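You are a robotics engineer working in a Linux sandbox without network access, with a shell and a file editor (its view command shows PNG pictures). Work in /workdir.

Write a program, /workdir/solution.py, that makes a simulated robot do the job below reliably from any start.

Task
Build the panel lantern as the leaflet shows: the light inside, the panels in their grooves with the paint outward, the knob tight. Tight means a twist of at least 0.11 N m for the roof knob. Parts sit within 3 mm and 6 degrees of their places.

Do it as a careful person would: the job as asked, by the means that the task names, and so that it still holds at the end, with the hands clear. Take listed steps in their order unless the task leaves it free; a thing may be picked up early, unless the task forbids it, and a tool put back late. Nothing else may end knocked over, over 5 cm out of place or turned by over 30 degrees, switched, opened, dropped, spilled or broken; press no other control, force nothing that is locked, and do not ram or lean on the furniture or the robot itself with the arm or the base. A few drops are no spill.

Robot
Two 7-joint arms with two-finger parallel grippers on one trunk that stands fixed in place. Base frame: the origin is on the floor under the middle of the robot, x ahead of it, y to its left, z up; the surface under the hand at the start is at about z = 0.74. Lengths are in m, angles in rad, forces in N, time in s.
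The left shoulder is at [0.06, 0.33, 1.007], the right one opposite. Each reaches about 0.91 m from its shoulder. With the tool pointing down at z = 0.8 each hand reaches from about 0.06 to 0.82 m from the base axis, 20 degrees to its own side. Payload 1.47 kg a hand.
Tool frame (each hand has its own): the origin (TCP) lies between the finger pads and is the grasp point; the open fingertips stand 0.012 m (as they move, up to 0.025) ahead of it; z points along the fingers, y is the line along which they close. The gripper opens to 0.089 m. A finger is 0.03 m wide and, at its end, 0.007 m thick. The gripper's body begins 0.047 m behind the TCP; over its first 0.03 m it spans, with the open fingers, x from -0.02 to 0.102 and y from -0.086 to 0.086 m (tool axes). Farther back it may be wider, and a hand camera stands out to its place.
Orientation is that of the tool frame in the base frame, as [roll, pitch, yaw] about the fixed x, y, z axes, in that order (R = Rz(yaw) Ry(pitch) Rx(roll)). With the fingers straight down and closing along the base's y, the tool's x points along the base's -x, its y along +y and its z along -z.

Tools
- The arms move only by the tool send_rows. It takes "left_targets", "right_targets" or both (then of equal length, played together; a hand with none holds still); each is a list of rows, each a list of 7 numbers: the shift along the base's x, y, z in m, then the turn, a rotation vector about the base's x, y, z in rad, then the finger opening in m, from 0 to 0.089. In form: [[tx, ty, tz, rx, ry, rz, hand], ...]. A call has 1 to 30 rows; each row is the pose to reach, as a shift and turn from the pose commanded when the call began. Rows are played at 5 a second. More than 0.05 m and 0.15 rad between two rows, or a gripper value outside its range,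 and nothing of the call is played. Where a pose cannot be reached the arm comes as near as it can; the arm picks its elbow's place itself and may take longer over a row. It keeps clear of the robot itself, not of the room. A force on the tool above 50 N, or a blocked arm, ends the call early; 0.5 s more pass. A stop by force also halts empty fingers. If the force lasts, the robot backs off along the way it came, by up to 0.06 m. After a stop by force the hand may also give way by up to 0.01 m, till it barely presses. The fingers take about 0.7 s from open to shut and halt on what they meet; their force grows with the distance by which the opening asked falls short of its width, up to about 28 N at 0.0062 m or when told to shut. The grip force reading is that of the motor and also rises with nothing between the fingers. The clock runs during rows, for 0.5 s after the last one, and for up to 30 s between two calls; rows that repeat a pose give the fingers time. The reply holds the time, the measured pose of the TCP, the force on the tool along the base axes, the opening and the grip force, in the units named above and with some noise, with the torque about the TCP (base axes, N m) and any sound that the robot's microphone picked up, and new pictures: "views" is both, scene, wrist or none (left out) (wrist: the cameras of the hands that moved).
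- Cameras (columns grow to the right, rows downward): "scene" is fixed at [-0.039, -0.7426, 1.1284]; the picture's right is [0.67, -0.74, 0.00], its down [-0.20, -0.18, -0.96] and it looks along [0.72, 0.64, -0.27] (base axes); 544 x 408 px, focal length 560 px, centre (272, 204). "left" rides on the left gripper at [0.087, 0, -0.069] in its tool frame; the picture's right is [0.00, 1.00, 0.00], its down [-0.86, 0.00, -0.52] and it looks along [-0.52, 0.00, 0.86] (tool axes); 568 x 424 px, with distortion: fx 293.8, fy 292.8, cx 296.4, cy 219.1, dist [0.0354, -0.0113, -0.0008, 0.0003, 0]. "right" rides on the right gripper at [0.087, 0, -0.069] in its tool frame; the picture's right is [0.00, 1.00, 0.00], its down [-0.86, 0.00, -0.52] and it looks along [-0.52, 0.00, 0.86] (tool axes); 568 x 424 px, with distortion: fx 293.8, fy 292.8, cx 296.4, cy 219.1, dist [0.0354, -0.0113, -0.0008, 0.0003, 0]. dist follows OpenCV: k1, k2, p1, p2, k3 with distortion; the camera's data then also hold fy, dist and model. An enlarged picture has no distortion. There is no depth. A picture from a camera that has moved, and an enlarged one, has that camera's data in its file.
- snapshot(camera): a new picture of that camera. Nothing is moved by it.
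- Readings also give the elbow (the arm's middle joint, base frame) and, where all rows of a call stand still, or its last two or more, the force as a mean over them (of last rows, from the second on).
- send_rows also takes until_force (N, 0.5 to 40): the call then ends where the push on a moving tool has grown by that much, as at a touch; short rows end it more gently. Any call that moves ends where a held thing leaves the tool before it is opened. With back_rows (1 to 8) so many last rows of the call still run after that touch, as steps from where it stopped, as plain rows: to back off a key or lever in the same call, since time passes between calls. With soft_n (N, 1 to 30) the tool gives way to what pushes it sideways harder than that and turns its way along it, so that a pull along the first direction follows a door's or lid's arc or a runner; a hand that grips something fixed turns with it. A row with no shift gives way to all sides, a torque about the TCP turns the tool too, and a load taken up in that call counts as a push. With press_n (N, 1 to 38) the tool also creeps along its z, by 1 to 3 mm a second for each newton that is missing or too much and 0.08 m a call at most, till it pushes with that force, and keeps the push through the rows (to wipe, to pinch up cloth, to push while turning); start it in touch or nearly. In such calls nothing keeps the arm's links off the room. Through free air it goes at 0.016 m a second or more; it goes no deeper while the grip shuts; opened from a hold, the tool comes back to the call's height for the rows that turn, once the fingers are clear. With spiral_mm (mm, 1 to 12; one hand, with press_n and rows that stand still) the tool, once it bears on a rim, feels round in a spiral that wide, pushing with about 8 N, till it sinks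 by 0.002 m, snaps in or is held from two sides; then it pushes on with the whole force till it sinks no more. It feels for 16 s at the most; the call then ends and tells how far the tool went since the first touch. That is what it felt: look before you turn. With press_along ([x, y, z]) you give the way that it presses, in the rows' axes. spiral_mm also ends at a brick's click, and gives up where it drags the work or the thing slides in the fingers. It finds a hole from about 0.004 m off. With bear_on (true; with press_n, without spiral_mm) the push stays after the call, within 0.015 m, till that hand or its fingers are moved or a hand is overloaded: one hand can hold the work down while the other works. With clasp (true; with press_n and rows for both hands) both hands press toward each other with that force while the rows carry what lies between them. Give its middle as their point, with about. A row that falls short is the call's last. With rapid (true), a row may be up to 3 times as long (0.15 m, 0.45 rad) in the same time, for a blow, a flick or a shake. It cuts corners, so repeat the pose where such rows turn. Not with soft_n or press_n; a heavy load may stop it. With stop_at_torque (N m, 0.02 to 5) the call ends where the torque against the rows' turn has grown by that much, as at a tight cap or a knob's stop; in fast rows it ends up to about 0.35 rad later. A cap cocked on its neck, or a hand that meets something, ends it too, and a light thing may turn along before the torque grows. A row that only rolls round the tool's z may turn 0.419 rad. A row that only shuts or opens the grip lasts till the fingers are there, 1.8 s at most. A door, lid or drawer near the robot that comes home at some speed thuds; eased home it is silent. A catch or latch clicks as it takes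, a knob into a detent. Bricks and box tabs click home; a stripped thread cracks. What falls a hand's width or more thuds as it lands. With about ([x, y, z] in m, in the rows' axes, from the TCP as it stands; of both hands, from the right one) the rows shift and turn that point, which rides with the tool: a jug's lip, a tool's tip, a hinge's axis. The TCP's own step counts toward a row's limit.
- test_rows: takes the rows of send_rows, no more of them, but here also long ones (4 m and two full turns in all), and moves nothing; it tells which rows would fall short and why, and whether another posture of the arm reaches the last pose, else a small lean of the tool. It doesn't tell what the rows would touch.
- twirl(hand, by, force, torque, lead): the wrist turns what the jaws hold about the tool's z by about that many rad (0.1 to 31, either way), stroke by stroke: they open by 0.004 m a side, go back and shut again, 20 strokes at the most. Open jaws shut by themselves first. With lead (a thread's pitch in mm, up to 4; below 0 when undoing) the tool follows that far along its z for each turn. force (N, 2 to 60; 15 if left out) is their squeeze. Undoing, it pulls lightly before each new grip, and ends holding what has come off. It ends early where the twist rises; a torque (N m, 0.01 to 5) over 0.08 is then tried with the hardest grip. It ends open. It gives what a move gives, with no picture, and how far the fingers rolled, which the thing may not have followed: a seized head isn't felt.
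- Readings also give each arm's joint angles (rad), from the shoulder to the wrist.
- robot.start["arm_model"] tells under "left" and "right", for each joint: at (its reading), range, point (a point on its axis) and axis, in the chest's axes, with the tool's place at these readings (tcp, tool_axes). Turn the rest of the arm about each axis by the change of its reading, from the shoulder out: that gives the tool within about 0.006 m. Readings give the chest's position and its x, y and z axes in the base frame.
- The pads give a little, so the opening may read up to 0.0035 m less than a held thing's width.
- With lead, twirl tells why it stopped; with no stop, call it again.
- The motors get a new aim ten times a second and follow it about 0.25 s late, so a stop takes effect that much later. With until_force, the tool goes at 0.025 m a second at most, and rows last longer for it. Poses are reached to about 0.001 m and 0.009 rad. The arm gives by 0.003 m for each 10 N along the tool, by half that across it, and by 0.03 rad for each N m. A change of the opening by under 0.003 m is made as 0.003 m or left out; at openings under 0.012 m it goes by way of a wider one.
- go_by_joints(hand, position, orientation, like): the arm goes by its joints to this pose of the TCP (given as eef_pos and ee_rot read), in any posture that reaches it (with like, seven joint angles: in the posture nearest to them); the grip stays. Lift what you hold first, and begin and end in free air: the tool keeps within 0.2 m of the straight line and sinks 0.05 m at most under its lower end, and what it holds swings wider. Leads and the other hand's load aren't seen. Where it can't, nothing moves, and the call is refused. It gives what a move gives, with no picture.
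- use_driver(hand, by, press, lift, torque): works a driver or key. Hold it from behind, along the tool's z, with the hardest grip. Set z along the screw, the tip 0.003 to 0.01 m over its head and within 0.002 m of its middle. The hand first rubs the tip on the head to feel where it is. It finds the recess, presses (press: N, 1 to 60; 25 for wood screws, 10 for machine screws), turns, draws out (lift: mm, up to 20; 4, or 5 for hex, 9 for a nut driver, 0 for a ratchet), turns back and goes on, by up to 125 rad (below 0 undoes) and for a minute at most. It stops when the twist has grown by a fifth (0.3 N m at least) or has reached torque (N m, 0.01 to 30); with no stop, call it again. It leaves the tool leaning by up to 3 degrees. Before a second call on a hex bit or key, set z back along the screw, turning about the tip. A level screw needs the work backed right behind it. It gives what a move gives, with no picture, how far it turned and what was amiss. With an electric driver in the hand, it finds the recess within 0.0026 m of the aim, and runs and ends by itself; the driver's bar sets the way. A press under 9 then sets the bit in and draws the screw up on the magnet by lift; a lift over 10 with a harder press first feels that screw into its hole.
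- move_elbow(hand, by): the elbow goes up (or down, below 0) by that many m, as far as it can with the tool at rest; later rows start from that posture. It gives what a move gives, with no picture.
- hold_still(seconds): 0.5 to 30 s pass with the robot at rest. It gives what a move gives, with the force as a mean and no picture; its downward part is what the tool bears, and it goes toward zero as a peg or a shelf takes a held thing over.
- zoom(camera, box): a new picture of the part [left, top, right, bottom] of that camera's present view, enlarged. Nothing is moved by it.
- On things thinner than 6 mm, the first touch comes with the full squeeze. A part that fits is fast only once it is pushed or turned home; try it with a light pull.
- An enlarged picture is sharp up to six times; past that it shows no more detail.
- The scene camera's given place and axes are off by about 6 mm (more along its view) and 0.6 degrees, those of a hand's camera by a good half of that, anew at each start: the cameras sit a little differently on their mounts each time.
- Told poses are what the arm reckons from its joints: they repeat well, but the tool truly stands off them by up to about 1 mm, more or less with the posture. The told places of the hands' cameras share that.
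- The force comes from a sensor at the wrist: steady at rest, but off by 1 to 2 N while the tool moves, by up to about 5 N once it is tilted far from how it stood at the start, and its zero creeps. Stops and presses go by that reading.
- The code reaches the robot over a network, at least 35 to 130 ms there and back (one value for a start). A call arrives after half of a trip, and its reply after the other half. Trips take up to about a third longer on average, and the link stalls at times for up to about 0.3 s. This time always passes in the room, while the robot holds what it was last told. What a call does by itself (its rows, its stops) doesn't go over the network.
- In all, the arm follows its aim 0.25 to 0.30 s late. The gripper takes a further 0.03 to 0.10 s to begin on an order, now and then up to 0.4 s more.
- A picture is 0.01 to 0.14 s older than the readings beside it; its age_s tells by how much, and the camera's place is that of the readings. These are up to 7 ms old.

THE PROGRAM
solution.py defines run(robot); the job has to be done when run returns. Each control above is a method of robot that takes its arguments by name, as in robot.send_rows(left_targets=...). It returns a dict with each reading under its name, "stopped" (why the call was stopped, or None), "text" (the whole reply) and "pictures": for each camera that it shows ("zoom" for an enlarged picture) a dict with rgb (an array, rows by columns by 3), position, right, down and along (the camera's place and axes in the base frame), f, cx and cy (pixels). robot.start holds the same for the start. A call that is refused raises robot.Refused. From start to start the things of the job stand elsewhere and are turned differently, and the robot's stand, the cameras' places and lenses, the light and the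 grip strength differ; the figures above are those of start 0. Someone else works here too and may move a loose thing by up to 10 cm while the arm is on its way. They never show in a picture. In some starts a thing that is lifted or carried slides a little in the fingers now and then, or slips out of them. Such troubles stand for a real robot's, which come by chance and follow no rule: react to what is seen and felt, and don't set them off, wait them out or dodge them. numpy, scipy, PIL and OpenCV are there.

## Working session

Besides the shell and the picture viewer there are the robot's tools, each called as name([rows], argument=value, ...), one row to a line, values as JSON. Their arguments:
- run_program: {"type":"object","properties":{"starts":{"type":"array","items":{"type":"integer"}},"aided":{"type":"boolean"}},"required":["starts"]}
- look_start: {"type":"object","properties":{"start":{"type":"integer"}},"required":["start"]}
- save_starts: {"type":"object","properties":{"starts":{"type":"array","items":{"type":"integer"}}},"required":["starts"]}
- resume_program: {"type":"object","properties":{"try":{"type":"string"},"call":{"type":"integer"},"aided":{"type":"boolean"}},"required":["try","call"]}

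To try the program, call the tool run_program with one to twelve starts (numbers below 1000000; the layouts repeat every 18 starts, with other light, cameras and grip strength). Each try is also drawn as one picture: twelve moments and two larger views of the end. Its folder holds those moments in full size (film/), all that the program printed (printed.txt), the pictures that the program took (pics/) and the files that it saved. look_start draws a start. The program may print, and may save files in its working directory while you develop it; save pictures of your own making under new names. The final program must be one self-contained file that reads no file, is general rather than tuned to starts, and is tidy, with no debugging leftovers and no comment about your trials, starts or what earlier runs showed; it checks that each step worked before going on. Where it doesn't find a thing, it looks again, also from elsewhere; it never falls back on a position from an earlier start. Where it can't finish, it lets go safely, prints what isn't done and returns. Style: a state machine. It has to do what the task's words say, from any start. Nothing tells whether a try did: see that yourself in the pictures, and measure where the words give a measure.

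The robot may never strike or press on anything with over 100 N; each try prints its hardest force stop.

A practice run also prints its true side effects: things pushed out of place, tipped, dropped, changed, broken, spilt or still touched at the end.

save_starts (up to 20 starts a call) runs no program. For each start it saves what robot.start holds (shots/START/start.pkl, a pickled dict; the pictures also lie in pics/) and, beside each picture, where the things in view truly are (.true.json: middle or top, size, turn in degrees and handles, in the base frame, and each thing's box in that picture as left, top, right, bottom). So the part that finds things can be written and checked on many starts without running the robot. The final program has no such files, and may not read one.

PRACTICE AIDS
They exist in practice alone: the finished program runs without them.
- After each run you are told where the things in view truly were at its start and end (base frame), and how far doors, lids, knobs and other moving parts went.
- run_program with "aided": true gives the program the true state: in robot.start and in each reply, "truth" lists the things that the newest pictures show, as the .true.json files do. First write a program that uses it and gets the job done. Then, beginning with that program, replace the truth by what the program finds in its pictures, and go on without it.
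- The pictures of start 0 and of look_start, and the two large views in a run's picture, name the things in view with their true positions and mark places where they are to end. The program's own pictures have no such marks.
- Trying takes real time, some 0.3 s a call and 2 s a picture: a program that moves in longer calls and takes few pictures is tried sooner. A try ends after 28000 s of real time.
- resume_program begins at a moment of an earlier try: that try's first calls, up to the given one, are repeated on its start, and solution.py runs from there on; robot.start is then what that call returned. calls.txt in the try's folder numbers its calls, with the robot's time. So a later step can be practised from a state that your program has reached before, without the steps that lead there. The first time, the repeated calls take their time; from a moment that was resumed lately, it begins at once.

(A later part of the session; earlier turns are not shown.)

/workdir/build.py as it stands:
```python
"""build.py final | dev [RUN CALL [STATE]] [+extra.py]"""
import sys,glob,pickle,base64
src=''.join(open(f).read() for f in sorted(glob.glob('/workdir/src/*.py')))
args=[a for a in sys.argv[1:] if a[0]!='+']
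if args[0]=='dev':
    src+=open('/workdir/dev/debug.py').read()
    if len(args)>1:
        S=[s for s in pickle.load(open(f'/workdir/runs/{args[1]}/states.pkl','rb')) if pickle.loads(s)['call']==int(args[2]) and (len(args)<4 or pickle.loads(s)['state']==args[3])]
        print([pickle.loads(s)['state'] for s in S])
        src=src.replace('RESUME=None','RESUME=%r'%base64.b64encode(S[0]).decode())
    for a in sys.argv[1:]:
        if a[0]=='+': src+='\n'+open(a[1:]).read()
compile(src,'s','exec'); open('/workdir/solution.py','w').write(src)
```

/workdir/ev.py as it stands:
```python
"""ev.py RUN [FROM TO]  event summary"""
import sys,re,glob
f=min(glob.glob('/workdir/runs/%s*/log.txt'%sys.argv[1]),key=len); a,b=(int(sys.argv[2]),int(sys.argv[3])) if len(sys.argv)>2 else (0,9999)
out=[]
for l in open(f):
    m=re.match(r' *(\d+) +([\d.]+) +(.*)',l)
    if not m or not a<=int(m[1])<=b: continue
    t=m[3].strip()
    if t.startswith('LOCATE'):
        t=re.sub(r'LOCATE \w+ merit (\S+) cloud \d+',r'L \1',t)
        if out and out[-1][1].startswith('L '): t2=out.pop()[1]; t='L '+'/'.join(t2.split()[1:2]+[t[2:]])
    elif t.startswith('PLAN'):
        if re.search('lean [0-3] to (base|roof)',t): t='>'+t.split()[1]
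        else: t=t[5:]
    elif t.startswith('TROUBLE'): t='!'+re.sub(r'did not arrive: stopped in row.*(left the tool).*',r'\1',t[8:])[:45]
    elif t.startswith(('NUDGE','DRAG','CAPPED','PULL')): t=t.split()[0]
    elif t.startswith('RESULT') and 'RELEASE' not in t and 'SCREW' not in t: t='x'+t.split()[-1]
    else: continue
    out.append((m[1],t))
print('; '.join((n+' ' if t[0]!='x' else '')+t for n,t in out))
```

```bash
cd /workdir; cat src/70_job.py
```

```text
# ---------------------------------------------------------------- the job

State = enum.Enum('State', 'SURVEY HUNT ARRANGE DRAG CHOOSE NUDGE PULL PICK HAND_OVER ALIGN INSERT GAUGE SCREW '
                           'RELEASE CHECK RECOVER FINISH END')


class Step(collections.namedtuple('Step', 'name parts host seat')):
    def is_done(self):
        return any(t.seat is not None and length((t.seat - self.seat)[:3, 3]) < MM for t in self.parts)


OVERVIEWS = [(0, 0), (0.07, 0.06), (-0.05, 0.14)]      # ahead, aside
STATIONS = [(0, 30), (70, -5), (-70, -5)]           # turn and tilt of the hand, in degrees, for a fallen part
TWIST = 0.15                                        # N m, for the knob
STANDING = freedom(1.5, 1.5, 0.5, 1, 1, 3)          # a part in a block or in the lantern
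TOLERANCE = {LIGHT: 0.35 * MM, POST: 0.25 * MM, PANEL: 0.25 * MM, ROOF: 1 * MM, KNOB: 0.4 * MM}
HOME = {LIGHT: 2.4 * MM, POST: 5 * MM, PANEL: 8 * MM, ROOF: 4 * MM, KNOB: 9.5 * MM}      # a touch lower down means "in"
SEARCH = [(0, 0), (0, 0), (1.8, 0), (-1.8, 0), (0, 1.8), (0, -1.8),
          (3.2, 1), (-3.2, -1), (2, -2), (-2, 2), (4.5, 0), (-4.5, 0)]


class Job:
    MOST_TROUBLES = 30
    MOST_RETRIES = 10
    MOST_DETOURS = 12

    def __init__(self, robot):
        self.link = Link(robot)
        self.arms = [Arm(self.link, 'left'), Arm(self.link, 'right')]
        self.bench = bench = Bench()
        self.planner = Planner(bench, self.arms)
        self.steps = ([Step('the light', [bench.light], bench.base, LIGHT_SEAT)]
                      + [Step(f'post {k + 1}', bench.posts, bench.base, m) for k, m in enumerate(POST_SEATS)]
                      + [Step(f'panel {k + 1}', bench.panels, bench.base, m) for k, m in enumerate(PANEL_SEATS)]
                      + [Step('the roof', [bench.roof], bench.base, ROOF_SEAT),
                         Step('the knob', [bench.knob], bench.roof, KNOB_SEAT)])
        self.state = State.SURVEY
        self.move = None
        self.remedy = None          # a Slide or a Pull, for a part that can't be taken where it lies
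        self.troubles = 0
        self.retries = 0            # troubles since the last part went in
        self.detours = 0            # parts set down elsewhere or pushed since then
        self.missing = set()        # parts hunted in vain since then
        self.surveys = 0            # in a row

    def open_steps(self):
        return [step for step in self.steps if not step.is_done()]

    def run(self):
        while self.state is not State.END:
            try:
                self.state = getattr(self, self.state.name.lower())()
            except Trouble as trouble:
                print(f'{self.state.name}: {trouble}')
                self.troubles += 1
                self.retries += 1
                self.state = State.RECOVER if self.troubles <= self.MOST_TROUBLES else State.FINISH

    # ------------------------------------------------------------ getting about

    def body(self, arm):
        """Points of the hand and of what it holds, in the tool frame."""
        held = [carry(t.local, t.shape.skin) for t in self.bench.all if t.carrier is arm]
        return np.concatenate([hand_skin(arm.opening)] + held)

    def cross_over(self, arm, goal):
        """Goes above all things till it is over the goal; returns the rest of the way."""
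        across, down = self.planner.route(arm, goal, self.body(arm))
        arm.parked = False
        arm.move(*across, within=0.015)
        return down

    def travel(self, arm, goal):
        down = self.cross_over(arm, goal)
        if down and arm.feel(*down, force=6):
            raise Trouble(f'the {arm.side} hand met something on its way down')

    def unwind(self, arm):
        """Lifts the hand well above all things, and sets the arm's joints there."""
        arm.parked = False
        arm.play(arm.path(self.planner.way_up(arm, arm.aim, self.body(arm)), 0.035))
        heading = arm.bearing(arm.aim[:3, 3])
        high = tool_pose(arm.shoulder + (0.36 * np.cos(heading), 0.36 * np.sin(heading), 0.08), heading, 10 * DEG)
        arm.play(arm.path([shifted(arm.aim, (high - arm.aim)[:3, 3])], 0.035))
        arm.unwind(high)
        arm.move(high)

    def park(self, arm):
        if not arm.parked:
            if arm.wound_up:
                self.unwind(arm)
            self.travel(arm, tool_pose((0.38, arm.sign * 0.42, 1.08), 0, 30 * DEG))
            arm.parked = True

    def take_turn(self, arm):
        """Gets the other arm out of the way, and this one into shape."""
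        self.park(self.arms[arm is self.arms[0]])
        if arm.fell_short or arm.wound_up and not any(t.carrier is arm for t in self.bench.all):
            self.unwind(arm)
        return arm

    def nearest_arm(self, place):
        return self.take_turn(min(self.arms, key=lambda arm: length(place - arm.shoulder)))

    # ------------------------------------------------------------ looking

    def overview(self, ahead=0.0, aside=0.0):
        """One picture from each hand, high above the table."""
        shots = []
        for arm in sorted(self.arms, key=lambda arm: arm.parked):
            view = arm.drawn_in(tool_pose((0.51 + ahead, arm.sign * (0.19 + aside) - 0.06, 1.11), 0, 30 * DEG))
            if arm.table_colour is None:
                arm.unwind(view)
            self.travel(arm, view)
            shots.append(arm.snapshot())
            if arm.table_colour is None:
                arm.table_colour = shots[-1].table_colour()
        return shots

    def calibrate(self, arm):
        """Finds how the camera sits on the hand, from several views of the base."""
        bench, base, sightings = self.bench, self.bench.base, []
        self.take_turn(arm).mount = np.eye(4)
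        for turn, tilt, distance in ((0, 30, 0.24), (50, 35, 0.22), (90, 5, 0.24), (-45, 30, 0.32), (-90, 10, 0.24)):
            self.travel(arm, self.planner.vantage(arm, base.place, turn * DEG, tilt * DEG, distance))
            shot = arm.zoom(base.points, 20)
            sightings.append((shot.told, bench.sight(shot, base)))
            arm.mount, base.pose = reconcile(sightings, base.expected)
        arm.calibrated = True

    def survey(self):
        """Sees that each loose thing is where it was, and looks for those that are not."""
        bench = self.bench
        shots = self.overview(*OVERVIEWS[(self.surveys + self.retries // 2) % len(OVERVIEWS)])
        self.surveys += 1
        for arm in self.arms[::-1]:
            if not arm.calibrated:
                if not any(bench.find([shot], bench.base)
                           for shot in sorted(shots, key=lambda shot: shot.arm is not arm)):
                    raise Trouble('the base is not seen')
                self.calibrate(arm)
        if bench.table is None:
            bench.outline_table(shots)
        loose = [t for t in bench.all if t.carrier is None and t.shape not in (POST, PANEL) and t not in bench.fallen]
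        for thing in loose:
            if thing not in bench.lost and thing.stands and thing is not bench.leaflet:
                fits = [result for result in (bench.fit([shot], thing) for shot in shots) if result.count >= 20]
                if fits and max(result.share for result in fits) < 0.6:
                    bench.lost.add(thing)
        for thing in loose:
            if thing in bench.lost:
                bench.find(shots, thing)
        if not any(post.carrier is bench.post_block for post in bench.posts):
            bench.lost.discard(bench.post_block)
        if bench.lost - bench.fallen and self.surveys % len(OVERVIEWS):
            return State.SURVEY
        if bench.lost - set(bench.parts):
            raise Trouble('not found: ' + ', '.join(t.shape.name for t in bench.lost))
        self.surveys = 0
        return State.HUNT

    def stereo_views(self, arm, spot, turn, tilt):
        """Five pictures of all round a spot: from one place, and from four sides of there."""
        arm.opening = arm.OPEN
        middle = arm.drawn_in(shifted(self.planner.vantage(arm, spot, turn, tilt, 0.24), 0.03 * UP), 0.04)
        right, down = (middle @ arm.camera)[:3, :2].T
        around, shots = spot + skin(boxes((-100, 100, -100, 100, 0, 0), (0, 0, 0, 0, 0, 100)), 0.1), []
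        for by in (0 * UP, down, -down, right, -right):
            self.travel(arm, self.planner.roomy(arm, shifted(middle, 0.04 * by), hand_skin(arm.OPEN)))
            shots.append(arm.zoom(around, 0))
        return shots

    def look_round(self, part, spot, hunches):
        """The pose of a lost part near a spot, from up to three sides, or None."""
        bench, arm = self.bench, self.nearest_arm(spot)
        shots, cloud, best = [], np.zeros((0, 2, 3)), None
        for station, (turn, tilt) in enumerate(STATIONS):
            try:
                views = self.stereo_views(self.take_turn(arm), spot, turn * DEG, tilt * DEG)
            except Trouble as trouble:
                print(f'HUNT: {trouble}')
                continue
            for thing in bench.things() if not station else ():
                if thing.carrier is not bench.base and views[0].sees(thing.points, ()).mean() > 0.5:
                    bench.refit(views[:3], thing, *((ON_TABLE, 5 * MM) if thing.stands else (STANDING, 2 * MM)))
            shots += views[1:]
            cloud = bench.unexplained(np.concatenate([cloud, point_cloud(views)]))
            merit, best = bench.locate(part, shots, cloud, hunches + [best] * (best is not None))
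            if merit > (1, 0.7, 0.45)[station]:
                return best
            if merit > 0.4:
                spot = np.array([*carry(best, part.shape.middle)[:2], spot[2]])
            elif not hunches and not any(len(clump) > 25 and np.ptp(clump[:, 0], axis=0).max() < 0.2
                                         for clump in clumps(cloud)):
                break
        return None

    def hunt(self):
        """Looks for a lost part where it was last, and then all over the table."""
        bench = self.bench
        part = next((t for t in bench.parts if t in bench.lost - self.missing), None)
        if part is None:
            return State.ARRANGE
        step = self.open_steps()[0]
        seat = step.host.pose @ step.seat
        spots = sorted(grid((0.54, 0.7), np.arange(-0.5, 0.25, 0.18), TABLE_Z + 0.02).reshape(-1, 3),
                       key=lambda spot: length(spot - part.middle))
        places = [(spot, []) for spot in spots]
        if part in bench.fallen:
            places.insert(0, (np.array([*part.middle[:2], TABLE_Z + 0.02]), [seat]))
        if part in bench.fallen and part.origin is not None:
            places[0][1].append(part.origin)
            places.insert(1, (np.array([*part.origin[:2, 3], TABLE_Z + 0.02]), [part.origin]))
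        for spot, hunches in places:
            m = self.look_round(part, spot, hunches)
            if m is not None:
                bench.lost.discard(part)
                bench.fallen.discard(part)
                part.pose = m
                if part in step.parts and part is not bench.knob and alike(part.shape, m, seat, 2.5 * MM):
                    part.build_in(step.host, step.seat)
                return State.HUNT
        print(f'A {part.shape.name} is not found.')
        self.missing.add(part)
        return State.HUNT

    def miss(self, part):
        """A part is not where it was: a survey finds it if it has only been slid along, else a hunt."""
        if self.retries or not part.stands or part.shape is POST:
            self.bench.lose(part)
        raise Trouble(f'the {part.shape.name} is not where it was')

    def study(self, part):
        """Looks at a part from near by: where it is, and how its grooves or its paint face."""
        bench, arm = self.bench, self.nearest_arm(part.place)
        middle = carry(part.pose, (0, 0, 0.6 * part.shape.height))
        if part.shape is PANEL:
            middle += 0.1 * part.pose[:3, 1] * np.sign(part.pose[:3, 1] @ (arm.inward(part.pose) + 3 * UP))
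        arm.opening = arm.OPEN
        self.travel(arm, self.planner.vantage(arm, middle, (0, 25, -25)[self.retries % 3] * DEG))
        if part.carrier and not bench.refit([arm.zoom(part.carrier.points, 20)], part.carrier, ON_TABLE, 5 * MM):
            bench.lost.add(part.carrier)
            raise Trouble(f'the {part.carrier.shape.name} is not where it was')
        shot = arm.zoom(part.points, 15)
        if not bench.refit([shot], part, *((ON_TABLE, 5 * MM) if part.stands else (STANDING, 2.5 * MM))):
            self.miss(part)
        if part.shape is POST:
            part.pose = grooves_ahead(shot, part.pose)
        if part.shape is PANEL:
            part.pose = paint_ahead(shot, part.pose, bench.things([part]))

    def look_at_held(self, shot):
        """Measures how the part sits in the fingers; it may have slid or swung."""
        move = self.move
        part, pads = move.part, move.grasp.pads
        slack, sag = move.grasp.slack, move.grasp.overlap
        if move.gauged:
            slack, sag = np.array([2 * MM, *slack[1:] * (1, 0, 1, 0.25, 1)]), 3 * MM
        others = self.bench.things([part, move.host])
        shape = PANEL_END_ON if part.shape is PANEL and move.grasp.width < 0.01 else part.shape
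        slides = [(aside, 0, 0) for aside in (0, 2, -2)] + [(0, down, 0) for down in np.arange(2, sag / MM, 2)]
        if shape is not PANEL_END_ON:
            slides += [(0, 0, swing) for swing in (4, -4, 8, -8, 14, -14, 22, -22)]
        guesses = (shifted(part.pose @ pads @ pose((0, aside * MM, 0), (0, swing * DEG, 0)) @ inverse(pads),
                           -down * MM * UP)
                   for aside, down, swing in slides)
        result = best_fit([shot], shape, guesses, slack, others, (2 if part.shape is PANEL else 3.5) * MM, pads)
        if result.share >= 0.5:
            move.gauged &= length(result.pose[:3, 3] - part.place) < 2 * MM
            part.pose = result.pose
        elif move.host or move.is_empty:
            raise Trouble(f'the {part.shape.name} is not seen in the fingers')

    def look_at_seat(self, shot):
        """Measures where the part has to go."""
        move, bench = self.move, self.bench
        if move.host is None:
            return move.seat
        in_view = len(visible_edges(shot, move.host.shape, move.host.pose, [move.part])[0]) >= 20
        if in_view and not bench.refit([shot], move.host, freedom(3, 3, 0.7, 0, 0, 2), 5 * MM) and move.is_first:
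            raise Trouble(f'the {move.host.shape.name} is not where it was')
        target = move.target
        if move.part.shape is PANEL and move.host is bench.base:
            grooves = []
            for side in (-1, 1):
                post = min(bench.posts, key=lambda t: length(t.place - carry(target, (side * 43 * MM, 0, 0))))
                top = carry(post.pose, np.array([(*corner, 104) for corner in GROOVED]) * MM)
                if shot.sees(top, bench.things([post])).mean() > 0.25:
                    bench.refit([shot], post, freedom(0.5, 0.5, 0.2, 0.4, 0.4, 1.5), 1.2 * MM)
< truncated lines 291-357 >
...urs + self.retries) // 4)):
            is_upright = lean_of(part.pose) < 10 * DEG
            if is_upright or part.shape is PANEL:
                self.study(part)
            self.move = ((is_upright or part.shape is not POST) and planner.move_in(part, step.host, step.seat)
                         or part.shape is PANEL and planner.move_by_both(part, step.host, step.seat)
                         or planner.move_aside(part))
            if self.move:
                self.detours += (self.move.then or self.move).host is not step.host
                return State.PICK
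            remedies = [(planner.slide, State.NUDGE), (planner.pull, State.PULL)]
            for plan, state in np.roll(remedies, self.detours, axis=0):
                self.remedy = not part.carrier and plan(part)
                if self.remedy:
                    self.detours += 1
                    return state
        for part in parts:
            self.bench.lose(part)
        raise Trouble(f'there is no way to take a part for {step.name}')

    def nudge(self):
        """Slides a part that can't be taken where it lies into the open."""
        part, arm, start, way, is_hooked = self.remedy
        self.take_turn(arm).opening = 0.0
        self.travel(arm, shifted(start, 0.016 * UP))
        self.bench.lose(part)
        if arm.feel(shifted(start, -4 * MM * UP), force=3, step=MM):
            arm.move(shifted(arm.aim, 0.8 * MM * UP))
        for _ in range(3):
            if arm.wipe(way / 3, force=8) if is_hooked else arm.feel(shifted(arm.aim, way / 3), force=4):
                break
        arm.move(shifted(arm.aim, -5 * MM * way / length(way) + 2 * MM * UP))
        part.pose = shifted(part.pose, (arm.aim - start)[:3, 3] * (1, 1, 0))
        return State.SURVEY

    def pull(self):
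        """Draws the lantern away from a part that can't be taken beside it."""
        part, arm, start, way, opening = self.remedy
        self.take_turn(arm).opening = opening
        self.travel(arm, start)
        self.bench.lose(part)
        arm.set_fingers(0)
        with contextlib.suppress(Trouble):              # the fingers have to open in any case
            arm.feel(shifted(arm.aim, way), force=10)
        self.bench.base.pose = shifted(self.bench.base.pose, (arm.aim - start)[:3, 3] * (1, 1, 0))
        arm.set_fingers(opening)
        arm.move(shifted(arm.aim, 0.03 * way_back(start)), step=0.012)
        return State.SURVEY

    def pick(self):
        move, bench = self.move, self.bench
        part, grasp, arm = move.part, move.grasp, self.take_turn(move.arm)
        back = way_back(part.pose @ grasp.tool)
        arm.opening = grasp.opening
        above = arm.drawn_in(shifted(part.pose @ grasp.tool, 0.04 * back), 0.003)
        self.cross_over(arm, above)
        self.travel(self.take_turn(arm), above)         # the arm may have wound itself up on the way
        shot = arm.zoom(part.points, 40 if part.carrier else 10)
        if part.carrier:
            bench.refit([shot], part.carrier, freedom(3, 3, 0, 0, 0, 1), 4 * MM)
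        is_seen = bench.refit([shot], part, *((ON_TABLE, 4 * MM) if part.stands else (STANDING, 2.5 * MM)))
        if not is_seen and (part.stands or part.carrier):       # a fallen one may lie edge-on; the fingers tell
            self.miss(part)
        goal = part.pose @ grasp.tool
        if arm.feel(shifted(goal, 0.03 * back), goal, force=6) and length((arm.pose - goal)[:3, 3]) > 2.5 * MM:
            arm.move(shifted(arm.aim, 0.025 * back))
            self.miss(part)
        by_edges = part.shape is PANEL and grasp.width > 0.07       # they are reached by feeling for what it lies on
        if by_edges:
            reach_out = (tip_ahead(grasp.width) - tip_ahead(grasp.opening)) * -goal[2, 2]
            arm.feel(shifted(goal, -(reach_out + 5 * MM) * back), force=3, step=MM)
            arm.move(shifted(arm.aim, (reach_out + 0.4 * MM) * back))
        arm.set_fingers(grasp.width - 8 * MM if by_edges else 0)
        if move.is_empty or arm.gap > grasp.width + 2 * MM:
            arm.set_fingers(grasp.opening)
            arm.move(shifted(arm.aim, 0.025 * back))
            self.miss(part)
        if part is bench.knob and length(part.place - carry(bench.roof.pose, KNOB_SEAT[:3, 3])) < 8 * MM:
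            self.unscrew()
        part.origin = part.pose
        move.take_hold()
        arm.move(shifted(arm.aim, 0.022 * back), step=8 * MM)
        return State.ALIGN

    def hand_over(self):
        """Holds the part out for the other hand, and lets go once that has it."""
        move, then = self.move, self.move.then
        part, giver, taker = move.part, move.arm, then.arm

        def before_grip(distance):
            return part.pose @ then.grasp.tool @ pose((0, 0, -distance))

        self.travel(giver, move.seat @ inverse(part.local))
        self.look_at_held(giver.zoom(part.points))
        taker.opening = then.grasp.opening
        self.travel(taker, before_grip(0.1))
        taker.move(before_grip(0.04), step=0.02)
        self.bench.refit([taker.zoom(part.points)], part, freedom(1, 1, 1, 1, 1, 1), 2.5 * MM)
        if not taker.feel(before_grip(0.03), before_grip(0), force=4):
            taker.set_fingers(0)
        if then.is_empty or taker.gap > then.grasp.width + 2 * MM:
            taker.set_fingers(then.grasp.opening)
            taker.move(taker.aim @ pose((0, 0, -0.1)), step=0.02)
            raise Trouble(f'the {taker.side} hand did not get the {part.shape.name}')
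        then.take_hold()
        self.move = then
        giver.set_fingers(move.grasp.opening)
        giver.move(giver.aim @ pose((0, 0, -0.08)), step=0.02)
        return State.ALIGN

    def unscrew(self):
        arm = self.move.arm
        for _ in range(5):
            arm.twirl(-31, 0.3)
            if arm.gap < self.move.grasp.width + 2 * MM:
                arm.opening = 0.0
                return
        raise Trouble('the knob does not come off')

    def align(self):
        """Brings the part just above its seat, by pictures that show both."""
        move = self.move
        part, arm = move.part, self.take_turn(move.arm)
        if move.then:
            return State.HAND_OVER
        foot = part.shape.skin[part.shape.skin[:, 2] == 0]
        tolerance = TOLERANCE[part.shape] if move.host else 2 * MM
        hover = shifted(move.target @ inverse(part.local), (move.entry + 4 * MM) * UP)
        way = (hover - arm.aim)[:3, 3]
        if length(way[:2]) > 0.015 or way[2] < -0.04 or length(turn_between(arm.aim, hover)) > 10 * DEG:
            self.cross_over(arm, hover)
        unloaded = arm.reading('contact_force')[2]
        for _ in range(5):
            around = carry(move.target, skin(boxes((-54, 54, -40, 40, 0, 0))) + move.entry * UP)
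            shot = arm.zoom(np.concatenate([part.points, around]))
            self.look_at_held(shot)
            move.goal = self.look_at_seat(shot) @ inverse(part.local)
            aside = tolerance * carry(upright(0, 0, 0, tool_angles(move.goal)[0]), (*SEARCH[move.tries], 0))
            hover = shifted(move.goal, (move.entry + 3 * MM) * UP + aside)
            off = carry(hover @ part.local, foot) - carry(part.pose, foot)
            inside = off[:, 2].min() > 6 * MM and np.abs(off[:, :2]).max() < 2 * MM
            if inside or np.abs(off[:, :2]).max() < 1.4 * tolerance and np.abs(off[:, 2]).max() < 2 * MM:
                break
            if off[:, 2].min() < -8 * MM:
                down = [m for m in self.planner.way_up(arm, hover, self.body(arm))[::-1] if m[2, 3] < arm.aim[2, 3]]
                touched = arm.feel(*down, shifted(hover, 2 * MM * UP), force=4)
            else:
                touched = arm.home_in(hover, carry(part.local, foot), tolerance, unloaded)
            if touched:
                self.count_try()
                return State.GAUGE if move.host else State.INSERT
        return State.INSERT

    def height_left(self):
        return self.move.arm.pose[2, 3] - self.move.goal[2, 3]

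    def at_height(self, height):
        """The pose straight above or below the present one that leaves the part so high over its seat."""
        return shifted(self.move.arm.aim, (height - self.height_left()) * UP)

    def insert(self):
        """Lowers the part till it touches, and tells by the height whether it is in."""
        move, arm = self.move, self.move.arm
        if move.host is None:
            arm.feel(self.at_height(-0.015), force=3, step=2 * MM)
            return State.RELEASE
        home = HOME[move.part.shape]
        touched = self.height_left() > move.entry and arm.feel(self.at_height(move.entry - 4 * MM), force=3, step=MM)
        for force in (4, 8, 12):
            if not touched or home <= self.height_left() < move.entry - 3 * MM:
                touched = arm.feel(self.at_height(-0.012), force=force, step=3 * MM)
        if touched and self.height_left() < home:
            return State.SCREW if move.host is self.bench.roof else State.RELEASE
        self.count_try()
        if not move.gauged or abs(self.height_left() - move.entry) > 1.5 * MM:
            return State.GAUGE
        arm.move(self.at_height(move.entry + 0.028), step=0.015)
        return State.ALIGN

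    def count_try(self):
        self.move.tries += 1
        if self.move.tries == len(SEARCH):
            raise Trouble(f'the {self.move.part.shape.name} does not go in')

    def gauge(self):
        """Touches down beside the seat, which tells how far the part hangs down."""
        move, arm, part = self.move, self.move.arm, self.move.part
        above = self.at_height(max(self.height_left(), move.entry) + 8 * MM)
        beside = shifted(above, 7.5 * MM * above[:3, 1])
        arm.move(above, beside, step=0.015)
        if not arm.feel(self.at_height(move.entry - 12 * MM), force=3, step=2 * MM):
            raise Trouble(f'the {part.shape.name} does not touch down where it should')
        part.pose = shifted(part.pose, (move.entry - self.height_left()) * UP)
        move.gauged = True
        arm.move(beside, shifted(above, 0.02 * UP), step=0.015)
        return State.ALIGN

    def screw(self):
        """Runs the knob down lightly, so that the lantern does not turn along, and then draws it tight."""
        move, bench, arm = self.move, self.bench, self.move.arm
        tight = False
        for _ in range(7):
            tight = arm.twirl(31, 0.07) and arm.twirl(1, TWIST)
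            if tight:
                break
        move.part.build_in(bench.roof, KNOB_SEAT)
        self.move = None
        shot = arm.zoom(bench.roof.points)
        # The lantern may have given way a little to the twist.
        turned = [bench.roof.pose @ upright(0, 0, 0, turn * DEG) for turn in (-5, 0, -10, -15, -20)]
        roof = best_fit([shot], ROOF, turned, ON_TABLE, [bench.knob])
        if roof.share > 0.6:
            bench.base.pose = roof.pose @ inverse(bench.roof.local)
        seen = roof.share > 0.6 and bench.refit([shot], bench.knob, freedom(0.3, 0.3, 4, 0.1, 0.1, 0), 5 * MM)
        if not (tight and seen and length((bench.knob.local - KNOB_SEAT)[:3, 3]) < 2.5 * MM):
            bench.lose(bench.knob)
            raise Trouble('the knob is not tight in its place')
        return State.CHOOSE

    def release(self):
        move = self.move
        part, arm = move.part, move.arm
        if part.shape is POST and move.host is self.bench.base:
            outward = move.target[:3, :3] @ (-1, -1, 0)
            arm.move(shifted(arm.aim, 0.8 * MM * outward + 0.5 * MM * UP))
        part.ride_with(move.host)
        arm.set_fingers(move.grasp.width + 0.014)
        arm.move(shifted(arm.aim, 0.025 * way_back(arm.aim)), step=0.012)
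        part.local = move.seat
        if move.host is self.bench.base:
            part.build_in(move.host, move.seat)
            return State.CHECK
        self.move = None
        if move.host is None and not part.stands:
            self.bench.lose(part)
        return State.HUNT

    def check(self):
        """Sees that the new part sits in its seat."""
        bench, part, arm = self.bench, self.move.part, self.move.arm
        self.move = None
        for turn, tilt in ((0, 30), (50, 15), (-50, 15)):
            self.travel(arm, self.planner.vantage(arm, bench.base.place + 0.1 * UP, turn * DEG, tilt * DEG, 0.18))
            shot = arm.zoom(np.concatenate([part.points, bench.base.points]))
            if bench.refit([shot], bench.base) and bench.refit([shot], part, STANDING, 2 * MM):
                self.retries, self.detours, self.missing = 0, 0, set()
                return State.CHOOSE
        bench.lose(part)
        raise Trouble(f'the {part.shape.name} is not seen in its place')

    def recover(self):
        """Looks round anew; a part that is still in the hand gets a second try, and is then set down first."""
        move, self.move = self.move, None
        if move and move.part.carrier is move.arm and not move.is_empty:
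            self.move = self.move_on(move)
        if not self.move:
            self.let_go()
        return State.FINISH if self.retries >= self.MOST_RETRIES else State.ALIGN if self.move else State.SURVEY

    def move_on(self, move):
        arm, part = move.arm, move.part
        arm.play(arm.path(self.planner.way_up(arm, arm.aim, self.body(arm)) or [arm.aim], 0.02))
        if move.is_first:
            move.tries, move.gauged, move.is_first = 0, False, False
            return move
        grasp = move.grasp._replace(tool=inverse(part.local))
        return self.planner.move_aside(part, grasp, slots=move.host is self.bench.base)

    def let_go(self):
        """Sets down on the table whatever a hand still holds, if only by its flame, peg or stud."""
        for part in [t for t in self.bench.parts if t.carrier in self.arms]:
            for _ in range(3):
                with contextlib.suppress(Trouble):
                    self.set_down(part.carrier, part)
                    break
            self.bench.lose(part)

    def set_down(self, arm, part):
        arm.set_fingers(0)
        if arm.gap > 2 * MM:
            if arm.fell_short:
                self.unwind(arm)
            part.pose = shifted(part.pose, -0.02 * UP)
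            for _, spot in self.planner.free_spots(part, arm, np.zeros((0, 3)))[:1]:
                self.cross_over(arm, shifted(arm.aim, (spot - part.middle) * (1, 1, 0)))
            arm.feel(shifted(arm.aim, (TABLE_Z - 0.03 - part.points[:, 2].min()) * UP), force=3)
            arm.set_fingers(arm.gap + 0.014)

    def finish(self):
        self.let_go()
        for arm in self.arms:
            try:
                self.park(arm)
            except Trouble as trouble:
                print(f'FINISH: {trouble}')
        left = ', '.join(step.name for step in self.open_steps())
        print(f'Not done: {left}.' if left else 'The lantern is built.')
        return State.END


def run(robot):
    Job(robot).run()
```

```bash
cd /workdir; for s in 246 244 241 240; do echo == $s; grep -v '^ *$' runs/047_start$s/printed.txt | cut -c1-150 | tail -8; done; python3 ev.py 047_start246 | tail -60 | cut -c1-160
```

```text
== 246
ALIGN: the right hand lost what it held
The lantern is built.
== 244
PICK: the knob is not where it was
The lantern is built.
== 241
The lantern is built.
== 240
The lantern is built.
44 DRAG; 56 >light; 81 >post; 104 >post; 133 >post; 143 !the right hand lost what it held; 169 L 0.66/0.78 mid 569 -94 806 lean 0 T 1.3 -0.4 -0.3 y-0 t0; 175 >p
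```

```bash
cd /workdir; sed -n 288,360p src/70_job.py
```

```text
                top = carry(post.pose, np.array([(*corner, 104) for corner in GROOVED]) * MM)
                if shot.sees(top, bench.things([post])).mean() > 0.25:
                    bench.refit([shot], post, freedom(0.5, 0.5, 0.2, 0.4, 0.4, 1.5), 1.2 * MM)
                grooves.append(min(carry(post.pose, np.array([(6, 0, 104), (0, 6, 104)]) * MM),
                                   key=lambda p: length((p - target[:3, 3])[:2])))
            (x, y, _), (dx, dy, _) = np.mean(grooves, axis=0), grooves[1] - grooves[0]
            target = upright(x, y, target[2, 3], np.arctan2(dy, dx))
        return target

    # ------------------------------------------------------------ bringing the base within reach

    def arrange(self):
        bench, planner = self.bench, self.planner
        built = [t for t in bench.parts if t.seat is not None]
        if planner.base_spare(bench.base.pose) > (-0.004 if built else 0.006) or len(built) > 1:
            return State.CHOOSE
        if bench.light in built:
            bench.light.ride_with(None)
        swept = np.concatenate([bench.base.points[::7] + place - bench.base.place for place in planner.base_path()])
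        for thing in (bench.light, bench.knob):
            if (thing.carrier is None and thing not in bench.lost
                    and distance_to(swept, thing.pose, thing.shape.solids).min() < 0.015):
                self.study(thing)
                self.move = planner.move_aside(thing, keep_off=swept)
                if self.move is None:
                    raise Trouble(f'the {thing.shape.name} is in the way of the base')
                return State.PICK
        return State.DRAG

    def drag(self):
        """Slides the base by shut fingers in its recess."""
        bench, base, arm = self.bench, self.bench.base, self.nearest_arm(self.bench.base.place)
        path = self.planner.base_path()

        def in_recess(place, tilt):
            m = tool_pose(place + UP * (16 * MM + 9 * MM * np.sin(tilt)), arm.bearing(base.place), tilt)
            return shifted(m, -tip_ahead(0) * m[:3, 2])

        tilt = next((t for t in (0, 10 * DEG, 20 * DEG)
                     if arm.reaches(shifted(in_recess(base.place, t), 0.04 * UP), 0.004)), 30 * DEG)
        arm.opening = 0.0
        self.travel(arm, shifted(in_recess(base.place, tilt), 0.04 * UP))
        if not bench.refit([arm.zoom(base.points, 20)], base):
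            raise Trouble('the base is not where it was')
        floor = in_recess(base.place, tilt)
        if not arm.feel(shifted(floor, -9 * MM * UP), force=4, step=2 * MM) or arm.pose[2, 3] > floor[2, 3] + 3 * MM:
            raise Trouble('the fingers did not find the recess')
        start, way = shifted(arm.aim, 2 * MM * UP), path[-1] - path[0]
        places = path + [path[-1] + 7 * MM * way / length(way)]
        if arm.play([shifted(start, place - path[0]) for place in places], until_force=10):
            raise Trouble('the base does not slide')
        arm.move(shifted(arm.aim, 0.04 * UP - 4 * MM * way / length(way)))
        base.pose = shifted(base.pose, way)
        self.travel(arm, self.planner.vantage(arm, base.place))
        if not bench.find([arm.snapshot()], base, base.place[:2] - 0.03, base.place[:2] + 0.03):
            raise Trouble('the base is not seen after sliding it')
        return State.ARRANGE

    # ------------------------------------------------------------ one part after the other

    def choose(self):
        """Takes the next step's nearest part, a stray one first; it is stood up first if it can't go in as it lies."""
        if not self.open_steps() or self.detours > self.MOST_DETOURS:
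            return State.FINISH
        step, planner = self.open_steps()[0], self.planner
        parts = [t for t in step.parts if t.seat is None and t not in self.bench.lost]
        if not parts:
            return State.HUNT if self.bench.lost - self.missing else State.FINISH
        parts.sort(key=lambda t: (t.carrier is not None, min(length(t.place - arm.shoulder) for arm in self.arms)))
        for part in np.roll(parts, -((self.detours + self.retries) // 4)):
            is_upright = lean_of(part.pose) < 10 * DEG
            if is_upright or part.shape is PANEL:
                self.study(part)
```

```bash
cd /workdir; python3 ev.py 047_start246 | fold -w 200 | head -30; python3 build.py final; python3 -c "
import ast,re
src=open('solution.py').read()
t=ast.parse(src)
names=[n.name for n in ast.walk(t) if isinstance(n,(ast.FunctionDef,ast.ClassDef))]
for n in t.body:
    if isinstance(n,ast.Assign):
        for tg in n.targets:
            for x in ast.walk(tg):
                if isinstance(x,ast.Name): names.append(x.id)
print([n for n in set(names) if len(re.findall(r'\b'+n+r'\b',src))<2])
"; awk 'length>120' solution.py | wc -l; wc solution.py; cp solution.py /tmp/solution_048.py
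```

```text
44 DRAG; 56 >light; 81 >post; 104 >post; 133 >post; 143 !the right hand lost what it held; 169 L 0.66/0.78 mid 569 -94 806 lean 0 T 1.3 -0.4 -0.3 y-0 t0; 175 >post; 197 >panel; 224 >panel; 249 >panel;
 275 panel lean 3 to panel block w 4 ov 24; 308 >panel; 354 >roof; 373 >knob
['gauge', 'arrange', 'hand_over', 'drag', 'release', 'screw', 'finish', 'recover', 'nudge', 'choose']
0
  2214  14528 115707 solution.py
```

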